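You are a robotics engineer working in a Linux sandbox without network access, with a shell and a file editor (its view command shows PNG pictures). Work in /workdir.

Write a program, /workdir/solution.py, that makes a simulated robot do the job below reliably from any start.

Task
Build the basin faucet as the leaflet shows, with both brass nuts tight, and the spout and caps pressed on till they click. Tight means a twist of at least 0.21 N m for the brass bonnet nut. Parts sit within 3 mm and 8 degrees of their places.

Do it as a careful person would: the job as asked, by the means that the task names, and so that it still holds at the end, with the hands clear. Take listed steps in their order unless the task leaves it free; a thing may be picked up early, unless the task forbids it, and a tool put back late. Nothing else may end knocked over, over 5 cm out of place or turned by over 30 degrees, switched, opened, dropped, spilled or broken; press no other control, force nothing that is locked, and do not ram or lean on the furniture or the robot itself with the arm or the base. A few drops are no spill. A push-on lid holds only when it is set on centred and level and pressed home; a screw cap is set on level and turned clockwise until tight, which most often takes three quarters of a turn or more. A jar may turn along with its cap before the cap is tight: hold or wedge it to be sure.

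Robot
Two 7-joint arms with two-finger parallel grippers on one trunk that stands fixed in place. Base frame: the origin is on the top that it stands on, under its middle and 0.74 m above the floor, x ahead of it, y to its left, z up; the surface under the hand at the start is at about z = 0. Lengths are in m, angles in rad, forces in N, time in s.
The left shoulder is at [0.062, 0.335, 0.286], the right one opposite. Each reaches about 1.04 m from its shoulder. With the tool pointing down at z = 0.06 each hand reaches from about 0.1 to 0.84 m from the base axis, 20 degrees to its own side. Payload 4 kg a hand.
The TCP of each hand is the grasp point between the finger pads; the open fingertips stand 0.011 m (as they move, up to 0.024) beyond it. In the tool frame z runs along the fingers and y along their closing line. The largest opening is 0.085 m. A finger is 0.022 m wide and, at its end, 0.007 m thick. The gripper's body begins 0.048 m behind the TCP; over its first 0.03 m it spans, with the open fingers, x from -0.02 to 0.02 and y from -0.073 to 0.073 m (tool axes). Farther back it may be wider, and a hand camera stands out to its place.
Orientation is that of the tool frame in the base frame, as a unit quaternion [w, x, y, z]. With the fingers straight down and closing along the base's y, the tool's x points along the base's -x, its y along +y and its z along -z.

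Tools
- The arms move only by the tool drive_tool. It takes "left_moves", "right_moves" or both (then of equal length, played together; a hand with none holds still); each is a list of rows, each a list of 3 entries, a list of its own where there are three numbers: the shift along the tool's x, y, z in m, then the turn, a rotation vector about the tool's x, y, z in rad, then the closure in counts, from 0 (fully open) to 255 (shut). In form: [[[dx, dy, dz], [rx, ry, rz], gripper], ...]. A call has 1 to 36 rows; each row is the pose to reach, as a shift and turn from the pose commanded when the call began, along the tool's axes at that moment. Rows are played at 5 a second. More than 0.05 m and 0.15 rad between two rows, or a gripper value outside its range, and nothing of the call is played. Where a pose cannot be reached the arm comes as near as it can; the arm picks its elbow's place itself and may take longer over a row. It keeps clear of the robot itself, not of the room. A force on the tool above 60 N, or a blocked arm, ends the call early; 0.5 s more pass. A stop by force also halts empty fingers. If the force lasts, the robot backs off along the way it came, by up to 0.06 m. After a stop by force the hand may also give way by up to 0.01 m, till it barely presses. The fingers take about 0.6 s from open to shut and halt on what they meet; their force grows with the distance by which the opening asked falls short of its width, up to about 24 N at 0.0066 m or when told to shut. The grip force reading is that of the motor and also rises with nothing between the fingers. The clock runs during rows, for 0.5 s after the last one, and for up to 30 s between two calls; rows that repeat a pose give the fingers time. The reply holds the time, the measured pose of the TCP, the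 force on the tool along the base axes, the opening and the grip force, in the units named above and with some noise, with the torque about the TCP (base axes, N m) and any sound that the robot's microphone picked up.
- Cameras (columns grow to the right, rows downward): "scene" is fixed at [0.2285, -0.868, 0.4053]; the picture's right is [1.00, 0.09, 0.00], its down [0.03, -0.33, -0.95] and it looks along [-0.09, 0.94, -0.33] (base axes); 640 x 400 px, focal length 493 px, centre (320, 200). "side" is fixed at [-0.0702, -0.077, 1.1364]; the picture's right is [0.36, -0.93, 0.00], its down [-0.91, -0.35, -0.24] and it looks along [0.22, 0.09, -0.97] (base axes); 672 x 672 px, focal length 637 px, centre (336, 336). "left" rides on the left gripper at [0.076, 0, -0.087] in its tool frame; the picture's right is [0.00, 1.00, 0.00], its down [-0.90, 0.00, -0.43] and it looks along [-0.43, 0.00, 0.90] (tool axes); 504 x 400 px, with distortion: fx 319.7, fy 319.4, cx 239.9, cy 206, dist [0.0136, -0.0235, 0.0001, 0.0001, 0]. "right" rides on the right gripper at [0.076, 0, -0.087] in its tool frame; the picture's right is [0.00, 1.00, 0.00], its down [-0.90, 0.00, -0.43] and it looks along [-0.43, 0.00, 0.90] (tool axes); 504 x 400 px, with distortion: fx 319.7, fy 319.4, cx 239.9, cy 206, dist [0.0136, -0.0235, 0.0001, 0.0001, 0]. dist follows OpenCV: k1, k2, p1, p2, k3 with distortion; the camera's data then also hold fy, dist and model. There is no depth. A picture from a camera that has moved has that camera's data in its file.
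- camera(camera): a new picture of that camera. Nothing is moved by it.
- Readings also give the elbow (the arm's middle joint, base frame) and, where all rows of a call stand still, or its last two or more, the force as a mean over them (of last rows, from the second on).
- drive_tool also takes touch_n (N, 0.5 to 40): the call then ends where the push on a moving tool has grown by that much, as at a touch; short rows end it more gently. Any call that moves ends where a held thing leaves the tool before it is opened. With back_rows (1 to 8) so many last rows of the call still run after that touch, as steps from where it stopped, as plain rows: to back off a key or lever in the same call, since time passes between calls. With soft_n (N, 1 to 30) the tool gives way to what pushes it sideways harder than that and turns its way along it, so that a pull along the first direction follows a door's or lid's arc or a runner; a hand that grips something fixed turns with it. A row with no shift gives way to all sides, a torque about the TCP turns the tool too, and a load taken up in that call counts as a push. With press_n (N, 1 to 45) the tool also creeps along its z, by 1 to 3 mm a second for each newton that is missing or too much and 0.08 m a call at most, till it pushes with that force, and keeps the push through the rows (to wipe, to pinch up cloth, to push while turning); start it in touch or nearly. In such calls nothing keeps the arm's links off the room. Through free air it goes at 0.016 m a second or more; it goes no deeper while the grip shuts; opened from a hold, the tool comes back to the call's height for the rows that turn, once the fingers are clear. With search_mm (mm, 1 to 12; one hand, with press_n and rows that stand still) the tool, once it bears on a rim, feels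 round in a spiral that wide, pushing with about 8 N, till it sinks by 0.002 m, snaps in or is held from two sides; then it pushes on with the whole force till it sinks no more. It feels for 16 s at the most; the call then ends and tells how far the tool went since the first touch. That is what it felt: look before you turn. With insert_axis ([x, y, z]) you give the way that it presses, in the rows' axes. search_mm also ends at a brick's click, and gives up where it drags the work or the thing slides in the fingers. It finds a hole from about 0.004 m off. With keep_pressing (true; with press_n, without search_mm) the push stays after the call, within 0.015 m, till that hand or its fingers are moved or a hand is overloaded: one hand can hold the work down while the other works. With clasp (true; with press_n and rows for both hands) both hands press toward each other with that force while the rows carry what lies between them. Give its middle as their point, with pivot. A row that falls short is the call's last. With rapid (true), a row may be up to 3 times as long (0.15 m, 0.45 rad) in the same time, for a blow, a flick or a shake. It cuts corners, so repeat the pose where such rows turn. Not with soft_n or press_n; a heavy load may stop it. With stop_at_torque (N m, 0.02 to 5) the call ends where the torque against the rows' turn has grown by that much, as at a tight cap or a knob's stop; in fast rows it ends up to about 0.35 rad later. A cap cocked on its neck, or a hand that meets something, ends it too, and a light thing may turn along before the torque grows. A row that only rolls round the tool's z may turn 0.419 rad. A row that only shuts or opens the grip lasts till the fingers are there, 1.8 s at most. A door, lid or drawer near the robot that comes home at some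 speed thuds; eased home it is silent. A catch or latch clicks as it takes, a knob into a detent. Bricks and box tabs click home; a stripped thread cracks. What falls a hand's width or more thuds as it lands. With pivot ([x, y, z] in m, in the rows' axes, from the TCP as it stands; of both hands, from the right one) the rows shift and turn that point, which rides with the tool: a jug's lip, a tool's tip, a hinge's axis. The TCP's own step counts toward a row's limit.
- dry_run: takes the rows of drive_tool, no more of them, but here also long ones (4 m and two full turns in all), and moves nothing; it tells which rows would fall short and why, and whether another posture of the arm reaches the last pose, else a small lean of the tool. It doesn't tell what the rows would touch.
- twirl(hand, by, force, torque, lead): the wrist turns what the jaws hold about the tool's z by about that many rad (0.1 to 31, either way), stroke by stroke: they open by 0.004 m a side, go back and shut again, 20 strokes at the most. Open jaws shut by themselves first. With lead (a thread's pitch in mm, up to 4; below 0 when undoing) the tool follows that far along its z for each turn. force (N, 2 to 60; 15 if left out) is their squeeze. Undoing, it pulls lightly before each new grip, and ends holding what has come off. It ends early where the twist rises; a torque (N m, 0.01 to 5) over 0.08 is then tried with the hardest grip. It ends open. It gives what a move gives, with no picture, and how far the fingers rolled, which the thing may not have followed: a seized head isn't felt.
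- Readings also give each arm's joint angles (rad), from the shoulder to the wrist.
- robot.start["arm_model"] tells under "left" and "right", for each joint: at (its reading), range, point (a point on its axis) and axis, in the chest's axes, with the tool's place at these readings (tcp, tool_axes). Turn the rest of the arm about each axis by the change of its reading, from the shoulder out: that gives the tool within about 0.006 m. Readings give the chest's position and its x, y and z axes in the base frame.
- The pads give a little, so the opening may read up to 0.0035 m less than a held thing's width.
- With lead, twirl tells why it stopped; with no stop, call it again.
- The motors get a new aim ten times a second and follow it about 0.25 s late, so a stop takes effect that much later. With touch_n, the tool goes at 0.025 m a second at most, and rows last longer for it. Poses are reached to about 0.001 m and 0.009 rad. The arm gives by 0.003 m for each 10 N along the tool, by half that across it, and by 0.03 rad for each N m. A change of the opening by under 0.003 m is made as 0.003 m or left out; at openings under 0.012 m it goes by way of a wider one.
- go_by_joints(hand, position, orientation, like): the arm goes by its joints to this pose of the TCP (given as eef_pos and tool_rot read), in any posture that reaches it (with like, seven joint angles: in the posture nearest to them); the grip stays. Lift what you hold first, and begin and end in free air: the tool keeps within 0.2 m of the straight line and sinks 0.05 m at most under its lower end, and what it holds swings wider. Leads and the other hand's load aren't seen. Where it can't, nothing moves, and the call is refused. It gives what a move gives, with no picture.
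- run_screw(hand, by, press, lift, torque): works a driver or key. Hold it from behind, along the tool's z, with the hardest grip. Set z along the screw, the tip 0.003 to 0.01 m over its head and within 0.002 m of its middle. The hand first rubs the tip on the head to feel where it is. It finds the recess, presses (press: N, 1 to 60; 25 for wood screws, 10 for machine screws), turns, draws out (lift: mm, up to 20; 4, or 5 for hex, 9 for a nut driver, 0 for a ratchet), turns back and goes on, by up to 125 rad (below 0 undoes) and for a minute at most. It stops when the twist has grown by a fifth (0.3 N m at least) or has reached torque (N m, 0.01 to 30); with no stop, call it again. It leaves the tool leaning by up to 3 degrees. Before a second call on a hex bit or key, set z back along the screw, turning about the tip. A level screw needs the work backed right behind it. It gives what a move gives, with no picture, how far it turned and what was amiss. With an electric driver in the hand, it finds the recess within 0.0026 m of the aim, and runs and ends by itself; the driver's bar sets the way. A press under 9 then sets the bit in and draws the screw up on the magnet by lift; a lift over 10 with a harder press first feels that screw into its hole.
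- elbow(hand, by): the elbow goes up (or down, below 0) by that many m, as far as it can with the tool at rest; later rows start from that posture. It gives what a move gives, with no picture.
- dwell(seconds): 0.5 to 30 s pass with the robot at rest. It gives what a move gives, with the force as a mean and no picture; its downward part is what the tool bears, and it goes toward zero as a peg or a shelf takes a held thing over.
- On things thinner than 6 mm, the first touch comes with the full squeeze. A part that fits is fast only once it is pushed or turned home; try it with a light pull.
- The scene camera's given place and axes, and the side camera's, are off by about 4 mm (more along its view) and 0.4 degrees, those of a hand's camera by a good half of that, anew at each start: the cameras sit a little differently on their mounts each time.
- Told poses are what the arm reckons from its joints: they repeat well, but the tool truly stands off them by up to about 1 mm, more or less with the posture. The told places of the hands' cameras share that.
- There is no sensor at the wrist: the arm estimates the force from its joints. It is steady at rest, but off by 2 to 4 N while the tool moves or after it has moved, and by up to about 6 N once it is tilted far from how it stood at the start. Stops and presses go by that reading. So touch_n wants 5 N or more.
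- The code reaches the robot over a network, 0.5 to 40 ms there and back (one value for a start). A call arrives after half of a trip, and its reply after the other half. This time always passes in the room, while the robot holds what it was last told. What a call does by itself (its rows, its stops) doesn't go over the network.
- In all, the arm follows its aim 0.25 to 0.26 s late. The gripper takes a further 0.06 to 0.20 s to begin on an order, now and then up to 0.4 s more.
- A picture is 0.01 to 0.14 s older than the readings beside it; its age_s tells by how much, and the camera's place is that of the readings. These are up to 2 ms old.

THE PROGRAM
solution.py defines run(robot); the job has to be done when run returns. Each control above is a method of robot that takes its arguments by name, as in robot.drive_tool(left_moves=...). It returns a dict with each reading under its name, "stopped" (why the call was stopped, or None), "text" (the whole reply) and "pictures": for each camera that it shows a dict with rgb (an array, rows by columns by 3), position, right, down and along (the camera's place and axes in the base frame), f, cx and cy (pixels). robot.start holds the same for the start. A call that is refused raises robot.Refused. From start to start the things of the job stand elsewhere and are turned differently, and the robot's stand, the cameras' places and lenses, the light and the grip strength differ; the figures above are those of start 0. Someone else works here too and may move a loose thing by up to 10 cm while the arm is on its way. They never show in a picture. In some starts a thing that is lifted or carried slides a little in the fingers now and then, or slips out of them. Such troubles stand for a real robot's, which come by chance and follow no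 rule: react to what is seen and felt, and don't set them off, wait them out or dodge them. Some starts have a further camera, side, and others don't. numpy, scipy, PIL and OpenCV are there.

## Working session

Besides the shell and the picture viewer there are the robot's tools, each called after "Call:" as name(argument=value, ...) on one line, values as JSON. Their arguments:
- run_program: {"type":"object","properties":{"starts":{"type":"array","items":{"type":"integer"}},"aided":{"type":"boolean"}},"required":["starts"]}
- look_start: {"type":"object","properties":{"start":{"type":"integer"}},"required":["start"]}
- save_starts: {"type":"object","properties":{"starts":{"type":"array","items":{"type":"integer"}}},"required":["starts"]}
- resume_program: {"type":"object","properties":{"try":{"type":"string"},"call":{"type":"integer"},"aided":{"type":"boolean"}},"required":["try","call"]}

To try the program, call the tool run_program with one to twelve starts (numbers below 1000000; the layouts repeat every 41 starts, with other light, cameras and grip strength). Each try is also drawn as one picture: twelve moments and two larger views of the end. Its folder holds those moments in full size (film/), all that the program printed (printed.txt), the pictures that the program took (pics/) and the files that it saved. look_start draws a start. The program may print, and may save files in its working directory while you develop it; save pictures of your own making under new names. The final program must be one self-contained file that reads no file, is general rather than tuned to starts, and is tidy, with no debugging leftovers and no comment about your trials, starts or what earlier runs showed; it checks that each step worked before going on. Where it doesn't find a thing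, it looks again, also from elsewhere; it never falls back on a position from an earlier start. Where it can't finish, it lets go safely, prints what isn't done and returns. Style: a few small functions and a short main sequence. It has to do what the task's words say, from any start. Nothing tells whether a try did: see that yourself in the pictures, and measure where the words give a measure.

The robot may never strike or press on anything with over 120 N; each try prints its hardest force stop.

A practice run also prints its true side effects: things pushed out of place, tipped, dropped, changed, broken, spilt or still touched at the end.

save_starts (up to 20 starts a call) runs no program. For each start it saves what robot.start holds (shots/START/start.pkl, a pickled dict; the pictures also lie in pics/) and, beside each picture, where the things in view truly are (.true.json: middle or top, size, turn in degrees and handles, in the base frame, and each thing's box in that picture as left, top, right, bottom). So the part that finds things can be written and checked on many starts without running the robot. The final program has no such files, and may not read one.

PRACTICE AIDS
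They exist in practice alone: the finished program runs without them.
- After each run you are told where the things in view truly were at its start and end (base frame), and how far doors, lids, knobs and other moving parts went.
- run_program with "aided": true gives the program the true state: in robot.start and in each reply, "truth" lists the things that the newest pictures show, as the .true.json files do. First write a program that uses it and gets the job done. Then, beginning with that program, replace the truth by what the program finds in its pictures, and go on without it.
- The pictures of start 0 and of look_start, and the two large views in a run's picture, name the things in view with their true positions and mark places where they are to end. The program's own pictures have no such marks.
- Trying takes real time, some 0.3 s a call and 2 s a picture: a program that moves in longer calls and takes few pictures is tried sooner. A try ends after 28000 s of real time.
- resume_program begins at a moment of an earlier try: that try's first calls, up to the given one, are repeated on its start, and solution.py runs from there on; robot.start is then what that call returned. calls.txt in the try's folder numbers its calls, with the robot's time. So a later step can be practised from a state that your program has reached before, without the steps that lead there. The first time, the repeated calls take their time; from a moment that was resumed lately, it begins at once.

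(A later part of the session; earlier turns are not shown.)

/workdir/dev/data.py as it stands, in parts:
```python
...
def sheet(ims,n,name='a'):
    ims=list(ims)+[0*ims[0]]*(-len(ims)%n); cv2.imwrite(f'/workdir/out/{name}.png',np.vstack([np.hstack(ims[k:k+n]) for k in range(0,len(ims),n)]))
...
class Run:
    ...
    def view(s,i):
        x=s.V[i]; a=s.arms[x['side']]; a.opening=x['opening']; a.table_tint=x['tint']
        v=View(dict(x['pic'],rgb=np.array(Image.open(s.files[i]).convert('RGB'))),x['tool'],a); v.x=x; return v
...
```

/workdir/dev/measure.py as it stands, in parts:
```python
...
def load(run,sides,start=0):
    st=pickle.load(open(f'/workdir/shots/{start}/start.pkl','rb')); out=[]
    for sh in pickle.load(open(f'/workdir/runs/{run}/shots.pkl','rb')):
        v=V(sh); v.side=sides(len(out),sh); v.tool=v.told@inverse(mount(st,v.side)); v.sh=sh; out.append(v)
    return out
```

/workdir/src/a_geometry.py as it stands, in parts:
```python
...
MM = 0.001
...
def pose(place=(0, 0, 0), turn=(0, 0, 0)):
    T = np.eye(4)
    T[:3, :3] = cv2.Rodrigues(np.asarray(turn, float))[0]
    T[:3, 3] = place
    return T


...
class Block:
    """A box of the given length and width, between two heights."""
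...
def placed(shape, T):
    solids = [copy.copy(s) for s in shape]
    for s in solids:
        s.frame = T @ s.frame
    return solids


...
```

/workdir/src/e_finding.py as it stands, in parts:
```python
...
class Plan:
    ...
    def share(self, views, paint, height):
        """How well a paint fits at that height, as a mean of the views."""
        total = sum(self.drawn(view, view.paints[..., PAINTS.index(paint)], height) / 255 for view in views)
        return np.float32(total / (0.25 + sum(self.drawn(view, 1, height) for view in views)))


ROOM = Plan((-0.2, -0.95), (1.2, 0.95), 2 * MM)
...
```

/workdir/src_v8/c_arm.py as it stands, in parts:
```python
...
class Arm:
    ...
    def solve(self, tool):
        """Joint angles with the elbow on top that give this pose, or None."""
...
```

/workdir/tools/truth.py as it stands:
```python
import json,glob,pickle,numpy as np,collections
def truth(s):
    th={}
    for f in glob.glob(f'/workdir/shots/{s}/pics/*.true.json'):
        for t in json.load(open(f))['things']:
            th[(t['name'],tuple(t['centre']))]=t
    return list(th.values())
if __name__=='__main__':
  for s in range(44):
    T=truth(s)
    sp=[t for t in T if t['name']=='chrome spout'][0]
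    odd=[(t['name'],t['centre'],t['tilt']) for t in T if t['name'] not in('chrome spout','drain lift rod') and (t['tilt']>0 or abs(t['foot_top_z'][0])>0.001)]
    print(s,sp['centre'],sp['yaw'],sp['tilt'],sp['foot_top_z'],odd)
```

View /workdir/out/a.png

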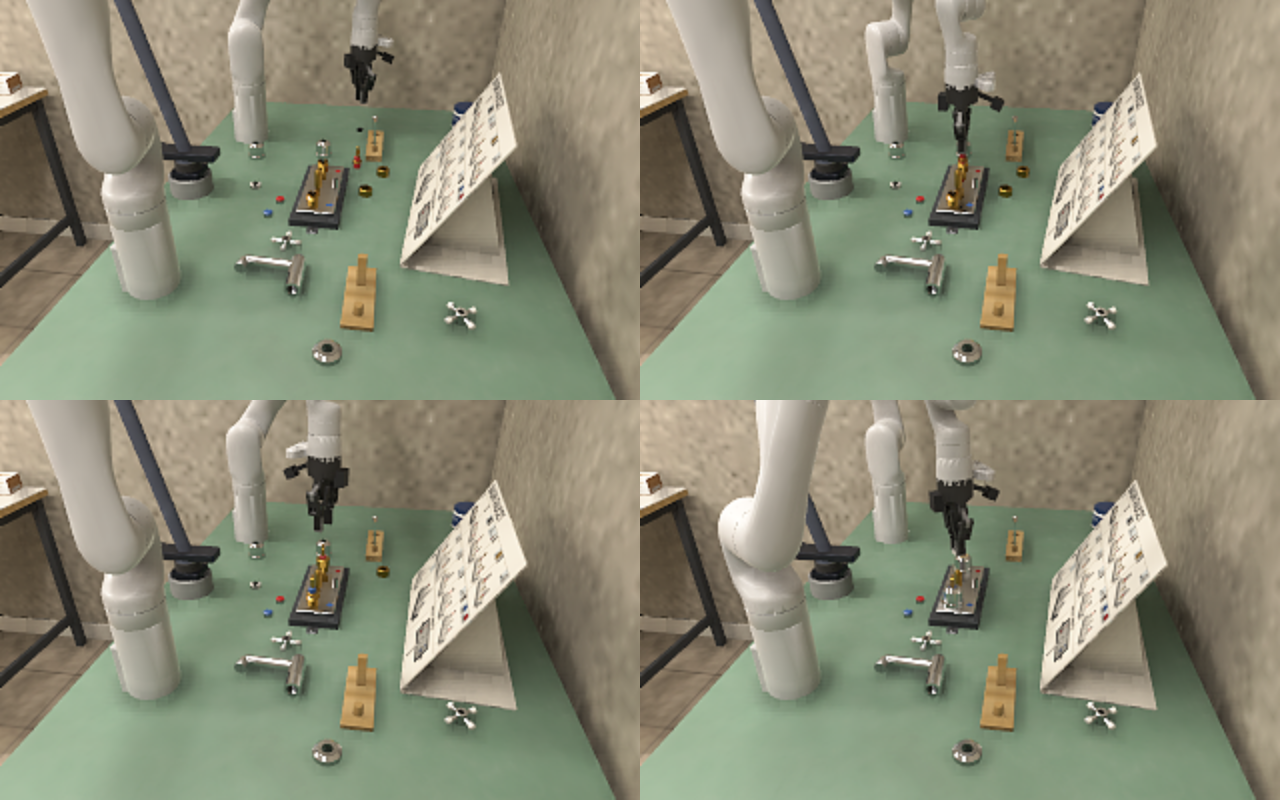

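```bash
cd /workdir/runs/030_start1026; python - <<'E'
import glob,json,cv2,numpy as np,os
ims=[]
for f in ('015_left','019_left','265_left','272_left','275_left','281_left'):
    im=cv2.imread(f'pics/{f}.png'); cv2.putText(im,f,(5,20),0,.6,(0,0,255),2); ims.append(im)
cv2.imwrite('/workdir/out/a.png',np.vstack([np.hstack(ims[:3]),np.hstack(ims[3:])]))
E
sed -n 262,286p calls.txt | tr '\n' ';'; python - <<'E'
import json
for t in json.load(open('/workdir/shots/1/pics/000_side.true.json')) if __import__('os').path.exists('/workdir/shots/1/pics/000_side.true.json') else []:
    pass
E
ls /workdir/shots | head -50 | tr '\n' ' '
```

```text
262 439.0 s drive_tool;263 440.0 s drive_tool;264 440.9 s drive_tool;265 442.8 s drive_tool;266 443.9 s drive_tool;267 444.8 s drive_tool;268 445.8 s drive_tool;269 446.7 s drive_tool;270 447.8 s drive_tool;271 448.7 s drive_tool;272 449.6 s drive_tool;273 450.6 s drive_tool;274 451.9 s drive_tool;275 453.0 s drive_tool;276 454.0 s dwell;277 454.0 s camera;278 456.5 s go_by_joints;279 457.8 s drive_tool;280 458.8 s drive_tool;281 462.1 s drive_tool;282 463.1 s dwell;283 463.2 s camera;284 466.6 s drive_tool;285 467.6 s dwell;286 467.6 s camera;0 1 10 11 12 13 14 15 16 17 18 19 2 20 21 22 23 24 25 26 27 28 29 3 30 31 32 33 34 35 36 37 38 39 4 40 41 42 43 5 6 7 8 9 
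```

View /workdir/out/a.png

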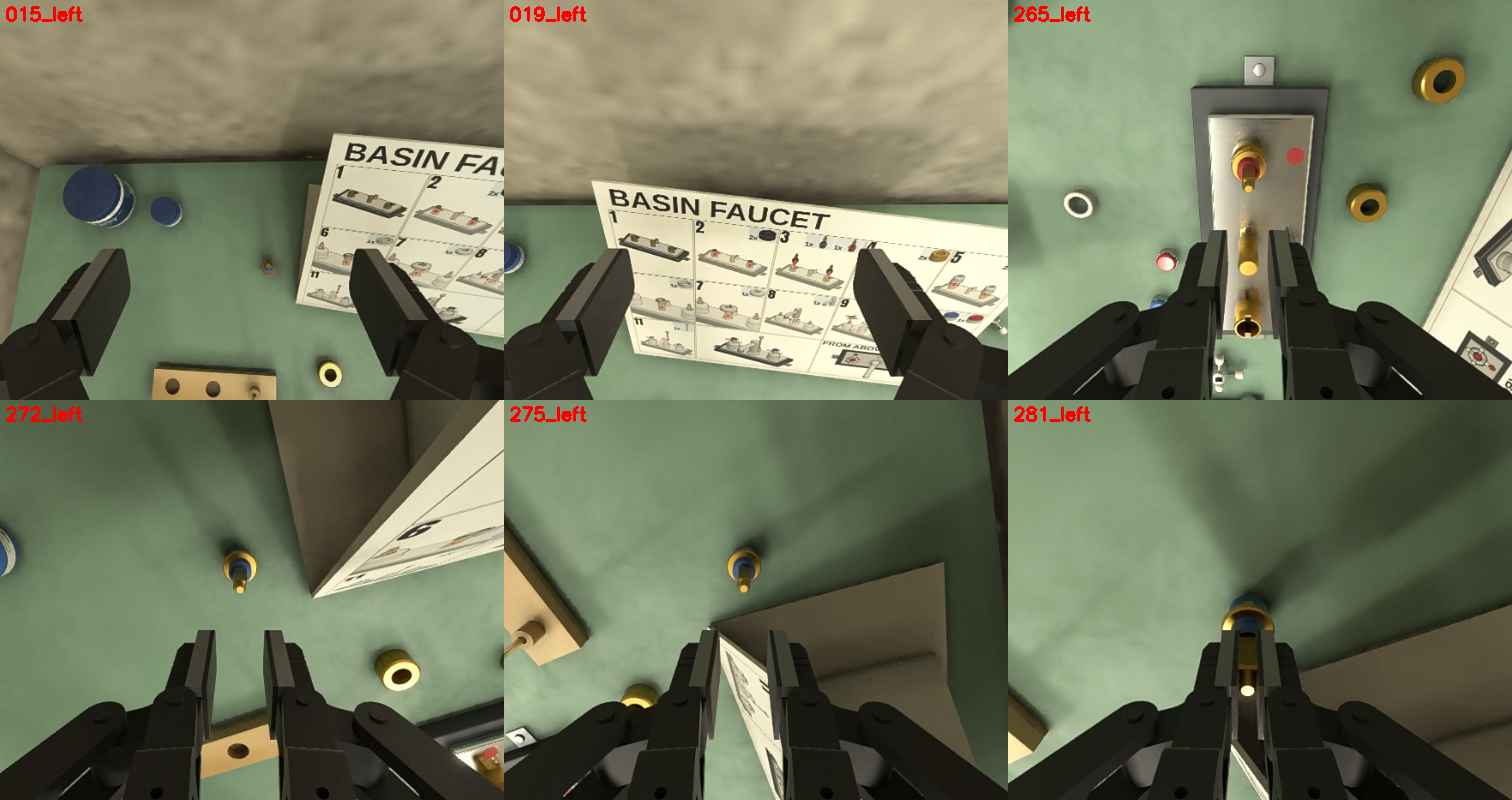

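```bash
cd /workdir/runs/030_start1026; python - <<'E'
import json,numpy as np
def at(f,u,v,z=0.002):
    j=json.load(open(f'pics/{f}.json')); d=np.array(j['along'])+np.array(j['right'])*(u-j['cx'])/j['f']+np.array(j['down'])*(v-j['cy'])/j['f']
    p=np.array(j['position']); return (p+d*(z-p[2])/d[2]).round(3)
for a in (('015_left',296,303),('019_left',131,353),('272_left',313,198),('275_left',205,228),('275_left',440,163),('061_right',255,165),('630_right',307,161),('048_right',48,178),('619_right',97,174)): print(a,at(*a))
E
cd /workdir; python - <<'E'
import sys; sys.path.insert(0,'tools')
import glob,json
for f in glob.glob('shots/1/**/*.true.json',recursive=True):
    d=json.load(open(f)); print(f,[t['name'] for t in (d if isinstance(d,list) else d.get('things',[]))][:40]); break
E
```

```text
('015_left', 296, 303) [0.552 0.19  0.002]
('019_left', 131, 353) [0.551 0.192 0.002]
('272_left', 313, 198) [0.549 0.189 0.002]
('275_left', 205, 228) [0.549 0.189 0.002]
('275_left', 440, 163) [0.74  0.167 0.002]
('061_right', 255, 165) [ 0.491 -0.224  0.002]
('630_right', 307, 161) [ 0.491 -0.295  0.002]
('048_right', 48, 178) [ 0.492 -0.222  0.002]
('619_right', 97, 174) [ 0.493 -0.295  0.002]
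shots/1/pics/000_side.true.json ['rubber seat', 'red valve cartridge', 'chrome valve cover', 'cross handle', 'rubber seat', 'blue valve cartridge', 'chrome valve cover', 'cross handle', 'nylon bushing', 'chrome spout collar', 'drain lift rod', 'brass bonnet nut', 'red index cap', 'brass bonnet nut', 'blue index cap', 'chrome spout']
```

```bash
cd /workdir; python - <<'E'
import glob,cv2,numpy as np,os
res=[]
for d in sorted(glob.glob('runs/0[123]*_start*')):
    if int(d[5:8])<19: continue
    fs=sorted(glob.glob(d+'/film/*.png'))
    if len(fs)<12: continue
    a,b=(cv2.imread(f).astype(np.float32) for f in (fs[0],fs[-1]))
    if a.shape!=b.shape: continue
    df=np.abs(cv2.GaussianBlur(a,(0,0),1)-cv2.GaussianBlur(b,(0,0),1)).max(2)>30
    # leaflet: bright, large, with dark lines
    g=a.mean(2); tex=cv2.blur(np.abs(cv2.Laplacian(cv2.GaussianBlur(g,(0,0),.7),-1)),(21,21)); m=(cv2.blur(g,(21,21))>np.percentile(g,80))&(tex>np.percentile(tex,85))
    n,l,st,_=cv2.connectedComponentsWithStats(np.uint8(m)); k=1+st[1:,4].argmax(); res.append((round(df[l==k].mean(),2),d[5:],st[k,4]))
res.sort(reverse=True); print(len(res)); print(res[:24])
ims=[]
for _,d,_ in res[:16]:
    fs=sorted(glob.glob('runs/'+d+'/film/*.png')); a,b=(cv2.imread(f) for f in (fs[0],fs[-1])); im=cv2.resize(a//2+b//2,(400,250),interpolation=cv2.INTER_AREA); cv2.putText(im,d,(5,15),0,.5,(0,0,255),1); ims.append(im)
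cv2.imwrite('out/a.png',np.vstack([np.hstack(ims[k:k+4]) for k in range(0,16,4)]))
E
```

```text
125
[(np.float64(0.5), '026_start143', np.int32(3363)), (np.float64(0.5), '019_start102', np.int32(5955)), (np.float64(0.48), '029_start203', np.int32(951)), (np.float64(0.47), '030_start1035', np.int32(1425)), (np.float64(0.47), '026_start140', np.int32(10840)), (np.float64(0.45), '021_start109', np.int32(1559)), (np.float64(0.38), '030_start1026', np.int32(7419)), (np.float64(0.38), '024_start18', np.int32(10021)), (np.float64(0.37), '024_start19', np.int32(9548)), (np.float64(0.34), '024_start20', np.int32(3013)), (np.float64(0.33), '019_start109', np.int32(1559)), (np.float64(0.33), '019_start107', np.int32(6272)), (np.float64(0.29), '023_start124', np.int32(7201)), (np.float64(0.17), '030_start1037', np.int32(7331)), (np.float64(0.16), '028_start189', np.int32(5938)), (np.float64(0.16), '024_start16', np.int32(8738)), (np.float64(0.15), '025_start23', np.int32(10453)), (np.float64(0.15), '024_start17', np.int32(6764)), (np.float64(0.14), '025_start19', np.int32(9548)), (np.float64(0.14), '022_start117', np.int32(12890)), (np.float64(0.11), '027_start158', np.int32(1177)), (np.float64(0.11), '027_start149', np.int32(11440)), (np.float64(0.11), '021_start104', np.int32(3405)), (np.float64(0.1), '024_start21', np.int32(6547))]
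```

View /workdir/out/a.png

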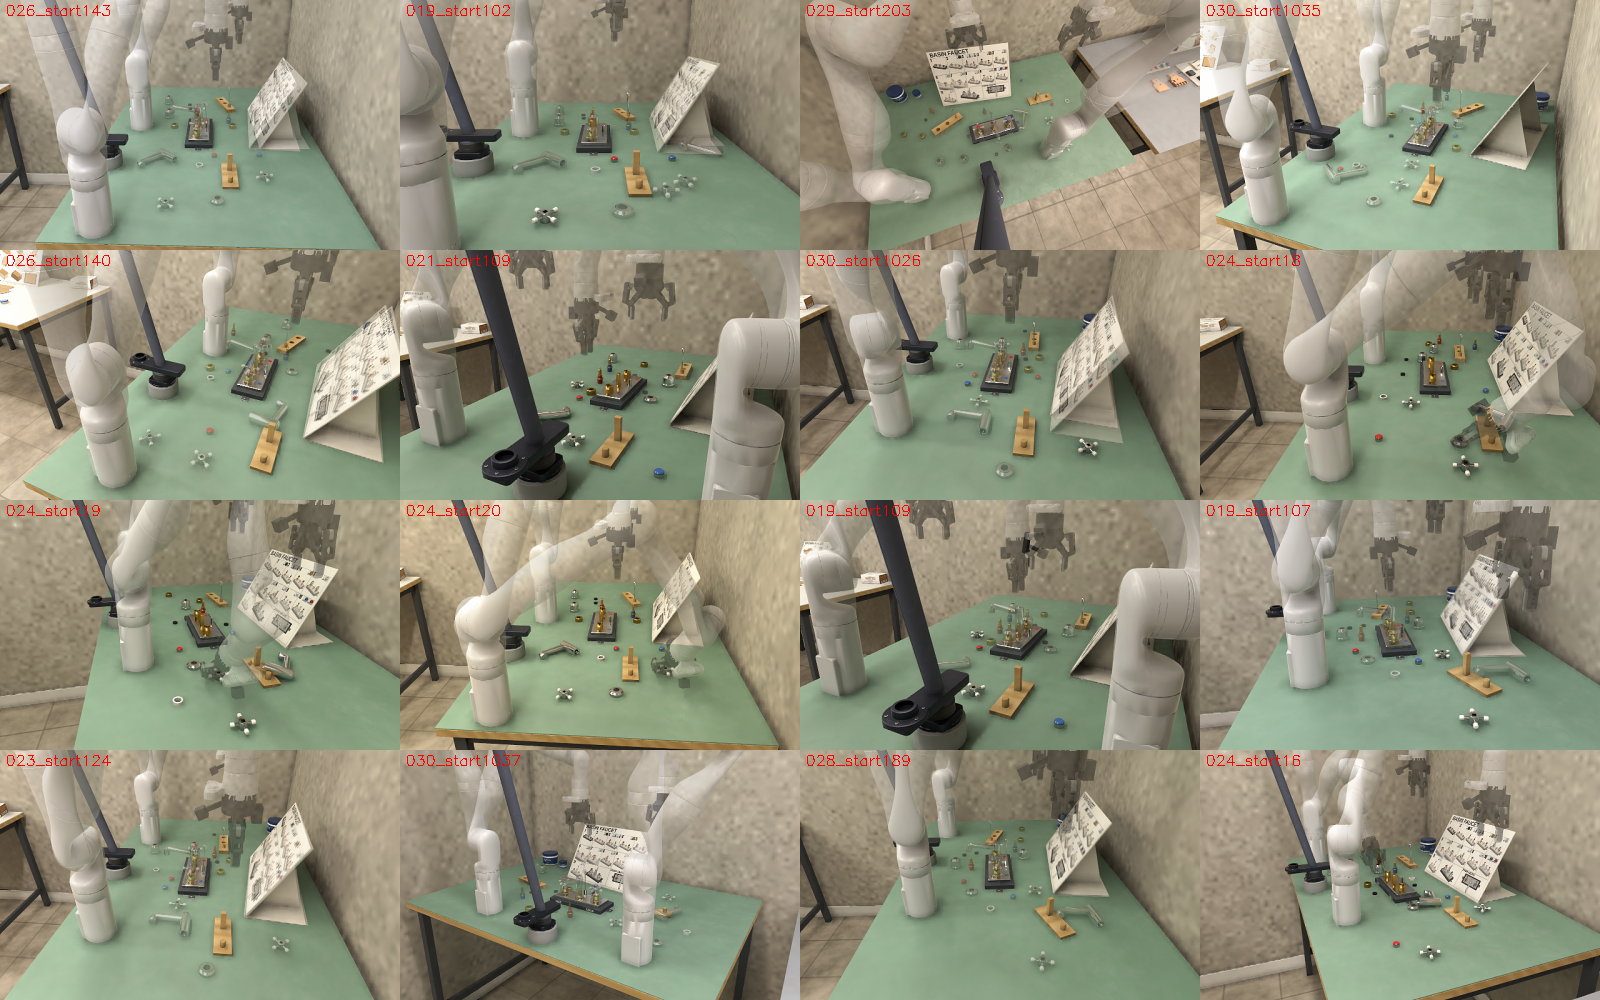

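```bash
cd /workdir; cat > tools/leaf.py <<'E'
import glob,cv2,numpy as np,os,sys,json
for d in sys.argv[1:]:
    d='runs/'+d; fs=sorted(glob.glob(d+'/film/*.png')); ims=[cv2.imread(f,0) for f in fs]
    j=json.load(open(d+'/pics/000_scene.json')); a=ims[0]; g=a.astype(np.float32)
    tex=cv2.blur(np.abs(cv2.Laplacian(cv2.GaussianBlur(g,(0,0),.7),-1)),(21,21)); m=(cv2.blur(g,(21,21))>np.percentile(g,80))&(tex>np.percentile(tex,85))
    n,l,st,_=cv2.connectedComponentsWithStats(np.uint8(m)); k=1+st[1:,4].argmax()
    p=cv2.goodFeaturesToTrack(a,150,.01,4,mask=np.uint8(l==k)); out=[]
    for f,b in zip(fs,ims):
        q,s,e=cv2.calcOpticalFlowPyrLK(a,b,p,None,winSize=(31,31),maxLevel=3); out.append('%s:%s'%(os.path.basename(f)[3:-4],np.median((q-p)[:,0],axis=0).round(1).tolist()))
    print(d,*out)
E
python tools/leaf.py 026_start143 019_start102 030_start1026 023_start124 026_start140 019_start107 028_start189 030_start1042 025_start20 030_start1037
```

```text
runs/026_start143 0s:[0.0, 0.0] 36s:[-0.0, 0.0] 91s:[-0.0, -0.0] 145s:[-0.0, -0.0] 247s:[-0.0, -0.0] 351s:[-0.0, -0.0] 570s:[-0.0, 0.0] 857s:[1.5, 0.5] 1084s:[13.399999618530273, -0.20000000298023224] 1270s:[13.399999618530273, -0.10000000149011612] 1563s:[13.399999618530273, -0.20000000298023224] 1754s:[13.699999809265137, -0.20000000298023224]
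runs/019_start102 0s:[0.0, 0.0] 36s:[-0.0, -0.0] 90s:[-0.0, 0.0] 142s:[-0.0, -0.0] 244s:[-0.0, -0.0] 340s:[-0.0, 0.0] 621s:[-0.0, -0.0] 859s:[-0.0, -0.0] 1058s:[-15.5, 38.0] 1241s:[6.099999904632568, -5.300000190734863] 1528s:[-11.399999618530273, -50.29999923706055] 1701s:[4.900000095367432, -5.800000190734863]
runs/030_start1026 0s:[0.0, 0.0] 38s:[-0.0, 0.0] 95s:[-0.0, 0.0] 157s:[-0.0, 0.0] 251s:[-0.0, 0.0] 356s:[-0.0, 0.0] 592s:[-1.2000000476837158, 16.899999618530273] 892s:[-1.100000023841858, 16.399999618530273] 1107s:[-1.2999999523162842, 16.899999618530273] 1296s:[-1.2999999523162842, 16.899999618530273] 1659s:[-1.2000000476837158, 16.899999618530273] 1915s:[-0.800000011920929, 16.299999237060547]
runs/023_start124 0s:[0.0, 0.0] 40s:[0.0, -0.10000000149011612] 75s:[0.0, -0.10000000149011612] 137s:[0.0, -0.10000000149011612] 229s:[0.0, -0.10000000149011612] 316s:[0.0, -0.10000000149011612] 501s:[0.0, -0.10000000149011612] 764s:[0.0, -0.10000000149011612] 1036s:[0.0, -0.10000000149011612] 1211s:[0.0, -0.10000000149011612] 1416s:[2.200000047683716, 0.699999988079071] 1580s:[2.200000047683716, 0.800000011920929]
runs/026_start140 0s:[0.0, 0.0] 37s:[0.0, -0.0] 90s:[0.0, -0.0] 143s:[0.0, -0.0] 289s:[2.700000047683716, 0.30000001192092896] 430s:[3.5999999046325684, -6.300000190734863] 658s:[5.900000095367432, 0.8999999761581421] 950s:[6.0, 0.8999999761581421] 1235s:[5.900000095367432, 0.8999999761581421] 1444s:[5.900000095367432, 0.8999999761581421] 1779s:[6.0, 0.8999999761581421] 2019s:[5.900000095367432, 0.8999999761581421]
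runs/019_start107 0s:[0.0, 0.0] 28s:[45.29999923706055, -63.20000076293945] 53s:[67.30000305175781, -76.19999694824219] 90s:[54.29999923706055, -73.0999984741211] 124s:[48.0, -63.099998474121094] 196s:[49.900001525878906, -65.30000305175781] 243s:[57.29999923706055, -73.0] 302s:[52.099998474121094, -65.30000305175781] 426s:[55.099998474121094, -66.30000305175781] 615s:[46.79999923706055, -63.5] 757s:[45.0, -63.400001525878906] 889s:[39.099998474121094, -59.400001525878906]
runs/028_start189 0s:[0.0, 0.0] 40s:[-0.10000000149011612, -0.10000000149011612] 78s:[-0.10000000149011612, -0.10000000149011612] 187s:[-0.10000000149011612, -0.10000000149011612] 263s:[-0.10000000149011612, -0.10000000149011612] 375s:[-0.10000000149011612, -0.10000000149011612] 561s:[-0.0, -0.10000000149011612] 832s:[-0.10000000149011612, -0.10000000149011612] 1108s:[-0.10000000149011612, -0.10000000149011612] 1374s:[-0.699999988079071, -1.5] 1636s:[-0.8999999761581421, -1.5] 1891s:[-0.699999988079071, -1.600000023841858]
runs/030_start1042 0s:[0.0, 0.0] 37s:[0.0, -0.0] 94s:[0.0, -0.0] 147s:[0.0, -0.0] 252s:[-0.699999988079071, -6.900000095367432] 392s:[-0.0, -0.0] 542s:[0.800000011920929, 0.0] 911s:[0.800000011920929, 0.0] 1064s:[0.800000011920929, 0.0] 1245s:[0.800000011920929, 0.0] 1532s:[0.800000011920929, 0.0] 1747s:[0.699999988079071, 0.10000000149011612]Traceback (most recent call last):
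  File "/workdir/tools/leaf.py", line 4, in <module>
    j=json.load(open(d+'/pics/000_scene.json')); a=ims[0]; g=a.astype(np.float32)
                ~~~~^^^^^^^^^^^^^^^^^^^^^^^^^^
FileNotFoundError: [Errno 2] No such file or directory: 'runs/025_start20/pics/000_scene.json'
```

```bash
cd /workdir; python - <<'E'
import json,numpy as np
d='runs/030_start1026'
def ray(f,u,v):
    j=json.load(open(f'{d}/pics/{f}.json')); r=np.array(j['along'])+np.array(j['right'])*(u-j['cx'])/j['f']+np.array(j['down'])*(v-j['cy'])/j['f']
    return np.array(j['position']),r/np.linalg.norm(r)
def tri(*obs):
    A=0;b=0
    for o in obs:
        p,r=ray(*o); M=np.eye(3)-np.outer(r,r); A=A+M;b=b+M@p
    return np.linalg.solve(A,b).round(3)
print('top left',tri(('015_left',334,133),('019_left',89,180),('055_right',9,186)))
print('top right',tri(('051_right',236,199),('055_right',490,246)))
E
grep -n "fit ====\|choose_way=" runs/026_start143/log.txt | cut -c1-170 | sed -n 8,40p
```

```text
top left [0.699 0.171 0.266]
top right [ 0.643 -0.247  0.257]
282: 289  512.4  choose_way= red cartridge [294.81 458.74   0.  ] tilt 0 left slant 0 goal [305.35 339.66  38.33] cpu 0.1
284: 289  512.4   choose_way= red cartridge [294.81 458.74   0.  ] tilt 0 left slant 0 goal [305.35 339.66  38.33] cpu 0.1
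322: 328  563.4 fit =========== 3 blue cartridge (0, 80)
323: 328  563.4  choose_way= blue cartridge [439.93 380.52   0.  ] tilt 0 left slant 0 goal [305.2  179.66  38.31] cpu 0.1
325: 328  563.4   choose_way= blue cartridge [439.93 380.52   0.  ] tilt 0 left slant 0 goal [305.2  179.66  38.31] cpu 0.1
333: 337  575.9   choose_way= blue cartridge [440.23 381.02  -0.21] tilt 0 left slant 0 goal [305.2  179.66  38.31] cpu 0.1
369: 374  623.6 fit =========== 4 nut (0, -80)
370: 374  623.6  choose_way= nut [456.17 328.15   0.  ] tilt 0 left slant 0 goal [305.35 339.66  50.33] cpu 0.4
372: 374  623.6   choose_way= nut [456.17 328.15   0.  ] tilt 0 left slant 0 goal [305.35 339.66  50.33] cpu 0.3
415: 409  774.2 fit =========== 5 nut (0, 80)
416: 409  774.2  choose_way= nut [460.13  81.1   18.  ] tilt 180 right slant 148 goal [444.37 112.43  19.04] TABLE tilt 100 cpu 24.8
418: 409  774.2   choose_way= nut [460.13  81.1   18.  ] tilt 180 right slant 148 goal [444.37 112.43  19.04] TABLE tilt 100 cpu 26.5
461: 438  858.4   choose_way= nut [444.43 112.33  16.44] tilt 90 right slant 50 goal [320.71 -98.77   2.86] TABLE tilt 10 cpu 1.2
505: 466  914.6   choose_way= nut [ 319.94 -100.1     0.  ] tilt 0 right slant 0 goal [305.2  179.66  50.31] cpu 0.3
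560: 506 1083.9 fit =========== 6 cover (0, -80)
561: 506 1083.9  choose_way= cover [166.17 438.8    0.  ] tilt 0 right slant 16 goal [305.35 339.66  30.33] cpu 0.5
563: 506 1083.9   choose_way= cover [166.17 438.8    0.  ] tilt 0 right slant 16 goal [305.35 339.66  30.33] cpu 0.2
594: 536 1124.0 fit =========== 7 cover (0, 80)
595: 536 1124.0  choose_way= cover [142.88 624.3    0.  ] tilt 0 left slant 0 goal [305.2  179.66  30.31] cpu 0.4
597: 536 1124.0   choose_way= cover [142.88 624.3    0.  ] tilt 0 left slant 0 goal [305.2  179.66  30.31] cpu 0.6
638: 578 1191.4 fit =========== 8 bushing (0, 0)
639: 578 1191.4  choose_way= bushing [321.85  -8.51   0.  ] tilt 0 right slant 0 goal [305.28 259.66  30.32] cpu 1.3
641: 578 1191.4   choose_way= bushing [321.85  -8.51   0.  ] tilt 0 right slant 0 goal [305.28 259.66  30.32] cpu 1.1
683: 621 1255.8 fit =========== 9 collar (0, 0)
684: 621 1255.8  choose_way= collar [ 381.4  -207.85    0.  ] tilt 0 right slant 0 goal [305.28 259.66  30.32] cpu 0.2
686: 621 1255.8   choose_way= collar [ 381.4  -207.85    0.  ] tilt 0 right slant 0 goal [305.28 259.66  30.32] cpu 0.2
725: 661 1309.8 fit =========== 10 spout (0, 0)
727: 661 1309.8  choose_way= spout [234.37  13.71  15.21] tilt 89 left slant 89 goal [460.   0. 250.] THEN right slant 0 goal [305.28 259.66  48.32] cpu 1.2
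729: 661 1309.8   choose_way= spout [234.37  13.71  15.21] tilt 89 left slant 89 goal [460.   0. 250.] THEN right slant 0 goal [305.28 259.66  48.32] cpu 1.3
814: 747 1441.5 fit =========== 11 handle (0, -80)
815: 747 1441.5  choose_way= handle [537.08 -84.17   0.  ] tilt 0 left slant 0 goal [305.35 339.66  72.33] cpu 0.2
817: 747 1441.5   choose_way= handle [537.08 -84.17   0.  ] tilt 0 left slant 0 goal [305.35 339.66  72.33] cpu 0.1
858: 789 1501.2 fit =========== 12 handle (0, 80)
```

```bash
cd /workdir; for r in 026_start140 028_start189; do echo == $r; grep -n "fit ====\|choose_way=\|TROUBLE in fit\|STOP" runs/$r/log.txt | grep -v "twirl\|touch_n" | cut -c1-170 | head -50; done
```

```text
== 026_start140
183: 202  352.5 fit =========== 0 seat (0, -80)
184: 202  352.5  choose_way= seat [255.78 390.71   0.  ] tilt 0 right slant 8 goal [ 479.98 -120.      0.  ] TABLE tilt 0 cpu 1.4
186: 202  352.5   choose_way= seat [255.78 390.71   0.  ] tilt 0 right slant 8 goal [ 479.98 -120.      0.  ] TABLE tilt 0 cpu 1.2
213: 228  418.2   choose_way= seat [ 479.98 -120.      0.  ] tilt 0 right slant 0 goal [255.17 290.11  53.31] cpu 0.2
260: 264  464.3 fit =========== 1 seat (0, 80)
261: 264  464.3  choose_way= seat [490.96 517.2    0.  ] tilt 0 left slant 0 goal [255.26 130.11  53.24] cpu 0.2
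263: 264  464.3   choose_way= seat [490.96 517.2    0.  ] tilt 0 left slant 0 goal [255.26 130.11  53.24] cpu 0.2
317: 307  523.4 fit =========== 2 red cartridge (0, -80)
318: 307  523.4  choose_way= red cartridge [ 79.43 507.75   0.  ] tilt 0 left slant 16 goal [ 480. -120.    0.] TABLE tilt 0 cpu 1.3
320: 307  523.4   choose_way= red cartridge [ 79.43 507.75   0.  ] tilt 0 left slant 16 goal [ 480. -120.    0.] TABLE tilt 0 cpu 1.0
328: 316  542.4   choose_way= red cartridge [ 78.12 508.25   0.33] tilt 0 left slant 16 goal [ 480. -120.    0.] TABLE tilt 0 cpu 1.8
355: 342  586.8   choose_way= red cartridge [ 480. -120.    0.] tilt 0 right slant 0 goal [255.17 290.11  37.91] cpu 0.1
402: 386  648.5 fit =========== 3 blue cartridge (0, 80)
403: 386  648.5  choose_way= blue cartridge [339.26 379.86   0.  ] tilt 0 left slant 0 goal [255.26 130.11  37.84] cpu 0.2
405: 386  648.5   choose_way= blue cartridge [339.26 379.86   0.  ] tilt 0 left slant 0 goal [255.26 130.11  37.84] cpu 0.1
465: 449  753.4 fit =========== 4 nut (0, -80)
466: 449  753.4  choose_way= nut [ 91.89 190.51   0.  ] tilt 0 right slant 8 goal [255.17 290.11  49.91] cpu 0.3
468: 449  753.4   choose_way= nut [ 91.89 190.51   0.  ] tilt 0 right slant 8 goal [255.17 290.11  49.91] cpu 0.2
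535: 511  954.0 fit =========== 5 nut (0, 80)
536: 511  954.0  choose_way= nut [220.12 -31.63  18.  ] tilt 180 left slant 180 goal [460.   0. 330.] THEN right slant 8 goal [255.26 130.11  49.84] cpu 9.7
538: 511  954.0   choose_way= nut [220.12 -31.63  18.  ] tilt 180 left slant 180 goal [460.   0. 330.] THEN right slant 8 goal [255.26 130.11  49.84] cpu 11.7
594: 567 1081.1    . drive r 1 [0. 0. 0.] {'search_mm': 3, 'press_n': 9} -> [256.2 133.   74.8] F [ 1.2 -1.1 -0.7] o 32.0  STOP: stopped in row 1 (right hand): it sank an
626: 597 1224.5 fit =========== 6 cover (0, -80)
627: 597 1224.5  choose_way= cover [235.91 466.31   0.  ] tilt 0 left slant 8 goal [255.17 290.12  29.91] cpu 0.6
629: 597 1224.5   choose_way= cover [235.91 466.31   0.  ] tilt 0 left slant 8 goal [255.17 290.12  29.91] cpu 0.3
671: 640 1287.0 fit =========== 7 cover (0, 80)
672: 640 1287.0  choose_way= cover [286.97 690.84   0.  ] tilt 0 left slant 0 goal [255.25 130.12  29.84] cpu 0.6
674: 640 1287.0   choose_way= cover [286.97 690.84   0.  ] tilt 0 left slant 0 goal [255.25 130.12  29.84] cpu 0.6
714: 681 1348.3 fit =========== 8 bushing (0, 0)
715: 681 1348.3  choose_way= bushing [118.38 129.01   0.  ] tilt 0 right slant 0 goal [255.21 210.12  29.87] cpu 0.9
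717: 681 1348.3   choose_way= bushing [118.38 129.01   0.  ] tilt 0 right slant 0 goal [255.21 210.12  29.87] cpu 0.6
758: 723 1410.1 fit =========== 9 collar (0, 0)
759: 723 1410.1  choose_way= collar [375.32 290.39   0.  ] tilt 0 right slant 0 goal [255.21 210.12  29.87] cpu 0.2
761: 723 1410.1   choose_way= collar [375.32 290.39   0.  ] tilt 0 right slant 0 goal [255.21 210.12  29.87] cpu 0.2
799: 762 1460.8 fit =========== 10 spout (0, 0)
830: 790 1500.7  choose_way= spout [304.32 -21.37  17.63] tilt 90 left slant 90 goal [460.   0. 250.] THEN right slant 0 goal [255.21 210.11  47.87] cpu 1.3
832: 790 1500.7   choose_way= spout [304.32 -21.37  17.63] tilt 90 left slant 90 goal [460.   0. 250.] THEN right slant 0 goal [255.21 210.11  47.87] cpu 1.3
914: 874 1635.3 fit =========== 11 handle (0, -80)
915: 874 1635.3  choose_way= handle [ 233.59 -222.4     0.  ] tilt 0 left slant 8 goal [255.17 290.1   71.91] cpu 0.2
917: 874 1635.3   choose_way= handle [ 233.59 -222.4     0.  ] tilt 0 left slant 8 goal [255.17 290.1   71.91] cpu 0.1
958: 916 1695.4 fit =========== 12 handle (0, 80)
959: 916 1695.4  choose_way= handle [  78.25 -212.17    0.  ] tilt 0 left slant 16 goal [380.    40.02   0.  ] TABLE tilt 0 cpu 1.0
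961: 916 1695.4   choose_way= handle [  78.25 -212.17    0.  ] tilt 0 left slant 16 goal [380.    40.02   0.  ] TABLE tilt 0 cpu 1.1
987: 941 1746.4   choose_way= handle [380.    40.02   0.  ] tilt 0 right slant 0 goal [255.26 130.1   71.84] cpu 0.1
1039: 978 1804.4 fit =========== 13 red cap (0, -80)
1040: 978 1804.4  choose_way= red cap [ 215.56 -118.59    0.  ] tilt 0 right slant 0 goal [255.17 290.09  91.91] cpu 0.4
1042: 978 1804.4   choose_way= red cap [ 215.56 -118.59    0.  ] tilt 0 right slant 0 goal [255.17 290.09  91.91] cpu 0.5
1083:1019 1862.3 fit =========== 14 blue cap (0, 80)
1084:1019 1862.3  choose_way= blue cap [ 480. -120.    0.] tilt 0 right slant 0 goal [255.26 130.09  91.84] cpu 0.3
1086:1019 1862.3   choose_way= blue cap [ 480. -120.    0.] tilt 0 right slant 0 goal [255.26 130.09  91.84] cpu 0.2
== 028_start189
68:  88  154.8 fit =========== 0 seat (0, -80)
69:  88  154.8  choose_way= seat [163.86  68.47   0.  ] tilt 0 right slant 0 goal [305.12  -9.99  53.53] cpu 0.4
71:  88  154.8   choose_way= seat [163.86  68.47   0.  ] tilt 0 right slant 0 goal [305.12  -9.99  53.53] cpu 0.2
109: 126  236.5 fit =========== 1 seat (0, 80)
110: 126  236.5  choose_way= seat [218.14  88.02   0.  ] tilt 0 right slant 0 goal [ 304.97 -169.99   53.48] cpu 0.2
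112: 126  236.5   choose_way= seat [218.14  88.02   0.  ] tilt 0 right slant 0 goal [ 304.97 -169.99   53.48] cpu 0.2
146: 160  278.6 fit =========== 2 red cartridge (0, -80)
147: 160  278.6  choose_way= red cartridge [203.79 -66.07   0.  ] tilt 0 left slant 0 goal [305.11  -9.99  38.13] cpu 0.1
149: 160  278.6   choose_way= red cartridge [203.79 -66.07   0.  ] tilt 0 left slant 0 goal [305.11  -9.99  38.13] cpu 0.1
180: 193  337.9    . drive l 1 [ 0.  0. -0.] {'search_mm': 3, 'press_n': 9} -> [303.2  -9.9 102.6] F [-0.8 -0.3  0. ] o 7.9  STOP: stopped in row 1 (left hand): it sank a
214: 224  375.8 fit =========== 3 blue cartridge (0, 80)
215: 224  375.8  choose_way= blue cartridge [395.95 100.1    0.  ] tilt 0 left slant 0 goal [ 304.97 -169.99   38.08] cpu 0.1
217: 224  375.8   choose_way= blue cartridge [395.95 100.1    0.  ] tilt 0 left slant 0 goal [ 304.97 -169.99   38.08] cpu 0.1
265: 270  430.6 fit =========== 4 nut (0, -80)
266: 270  430.6  choose_way= nut [435.44 222.62   0.  ] tilt 0 left slant 0 goal [305.12  -9.99  50.13] cpu 0.3
268: 270  430.6   choose_way= nut [435.44 222.62   0.  ] tilt 0 left slant 0 goal [305.12  -9.99  50.13] cpu 0.2
311: 312  601.3 fit =========== 5 nut (0, 80)
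312: 312  601.3  choose_way= nut [457.2  380.49   0.  ] tilt 0 left slant 0 goal [ 304.97 -169.99   50.08] cpu 0.2
314: 312  601.3   choose_way= nut [457.2  380.49   0.  ] tilt 0 left slant 0 goal [ 304.97 -169.99   50.08] cpu 0.2
355: 352  765.4 fit =========== 6 cover (0, -80)
356: 352  765.4  choose_way= cover [425.63  31.68   0.  ] tilt 0 left slant 0 goal [305.11  -9.99  30.13] cpu 1.0
358: 352  765.4   choose_way= cover [425.63  31.68   0.  ] tilt 0 left slant 0 goal [305.11  -9.99  30.13] cpu 0.8
397: 391  817.7 fit =========== 7 cover (0, 80)
398: 391  817.7  choose_way= cover [138.15 -41.05   0.  ] tilt 0 left slant 0 goal [ 304.97 -169.99   30.08] cpu 0.7
400: 391  817.7   choose_way= cover [138.15 -41.05   0.  ] tilt 0 left slant 0 goal [ 304.97 -169.99   30.08] cpu 0.7
417: 408  841.4    . go_by l    -> [ 198.2 -107.9  110.7] F [-1.5  0.6  0.4] o 36.7 miss 142.9 dq 0.50 STOP: stopped (left hand): the held thing left the tool; the comman
420: 408  841.4  TROUBLE in fit the fingers don't hold the cover
472: 471  910.8 fit =========== 7 cover (0, 80)
473: 471  910.8  choose_way= cover [ 176.61 -212.07   23.45] tilt 94 left slant 94 goal [460.   0. 330.] THEN right slant 0 goal [ 304.97 -169.99   30.08] cpu 1.6
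475: 471  910.8   choose_way= cover [ 176.61 -212.07   23.45] tilt 94 left slant 94 goal [460.   0. 330.] THEN right slant 0 goal [ 304.97 -169.99   30.08] cpu 1.4
548: 528 1052.4 fit =========== 8 bushing (0, 0)
549: 528 1052.4  choose_way= bushing [ 281.34 -346.22    0.  ] tilt 0 left slant 0 goal [305.04 -89.99  30.11] cpu 1.3
551: 528 1052.4   choose_way= bushing [ 281.34 -346.22    0.  ] tilt 0 left slant 0 goal [305.04 -89.99  30.11] cpu 1.1
594: 571 1113.5 fit =========== 9 collar (0, 0)
595: 571 1113.5  choose_way= collar [ 215.26 -241.98    0.  ] tilt 0 left slant 0 goal [305.04 -89.99  30.11] cpu 0.2
597: 571 1113.5   choose_way= collar [ 215.26 -241.98    0.  ] tilt 0 left slant 0 goal [305.04 -89.99  30.11] cpu 0.1
613: 585 1133.0  TROUBLE in fit the fingers don't hold the collar
663: 648 1205.1 fit =========== 9 collar (0, 0)
664: 648 1205.1  choose_way= collar [ 221.13 -171.76    0.  ] tilt 0 left slant 0 goal [305.04 -89.99  30.11] cpu 0.1
666: 648 1205.1   choose_way= collar [ 221.13 -171.76    0.  ] tilt 0 left slant 0 goal [305.04 -89.99  30.11] cpu 0.1
719: 685 1287.4 fit =========== 10 spout (0, 0)
721: 685 1287.4  choose_way= spout [ 602.   -446.51   14.39] tilt 90 right slant 90 goal [460.   0. 330.] THEN left slant 0 goal [305.04 -89.99  48.11] cpu 1.0
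723: 685 1287.4   choose_way= spout [ 602.   -446.51   14.39] tilt 90 right slant 90 goal [460.   0. 330.] THEN left slant 0 goal [305.04 -89.99  48.11] cpu 0.8
808: 770 1413.7 fit =========== 11 handle (0, -80)
809: 770 1413.7  choose_way= handle [ 438.73 -249.95    0.  ] tilt 0 right slant 0 goal [305.12 -10.    72.13] cpu 0.1
811: 770 1413.7   choose_way= handle [ 438.73 -249.95    0.  ] tilt 0 right slant 0 goal [305.12 -10.    72.13] cpu 0.0
829: 790 1444.0   . drive r 5 [  0.  -0. -40.]  -> [ 438.7 -249.3   62.7] F [-0.4 -1.8  0.5] o 25.6  STOP: stopped in row 5 (right hand): the held thing left the tool; th
831: 790 1444.0  TROUBLE in fit the fingers don't hold the handle
881: 855 1519.8 fit =========== 11 handle (0, -80)
882: 855 1519.8  choose_way= handle [ 445.76 -250.62   20.  ] tilt 180 right slant 180 goal [460.   0. 330.] THEN left slant 0 goal [305.12 -10.    72.13] cpu 5.3
```

```bash
cd /workdir/dev; cat > l1.py <<'E'
from data import *
def panel(L=302,W=420,lean=60,t=3): return placed([Block("chrome",L,W,-t,0,(L/2,0))],pose(2*MM*Z,-np.radians(lean)*Y))
PANEL=panel()
def find_leaflet(views,body):
    pale=cv2.blur(ROOM.share(views,"chrome",0.13),(41,101) if abs(body[0,0])>.7 else (101,41))*(cv2.blur(ROOM.share(views,"table",0),(201,201))>.2)
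    return pale
if __name__=='__main__':
  ims=[]
  for name in sys.argv[1:]:
    R=Run(name); vs=[R.view(i) for i in range(14)]
    a=[ROOM.share(vs,p,h) for p,h in (('chrome',.05),('white',.05),('white',.13),('table',0))]
    ims+= [np.uint8(255*np.clip(x,0,1))[::-2,::-2] for x in a]
  sheet(ims,4)
E
python l1.py 026_start140 029_start136 029_start203
```

```text
(no output)
```

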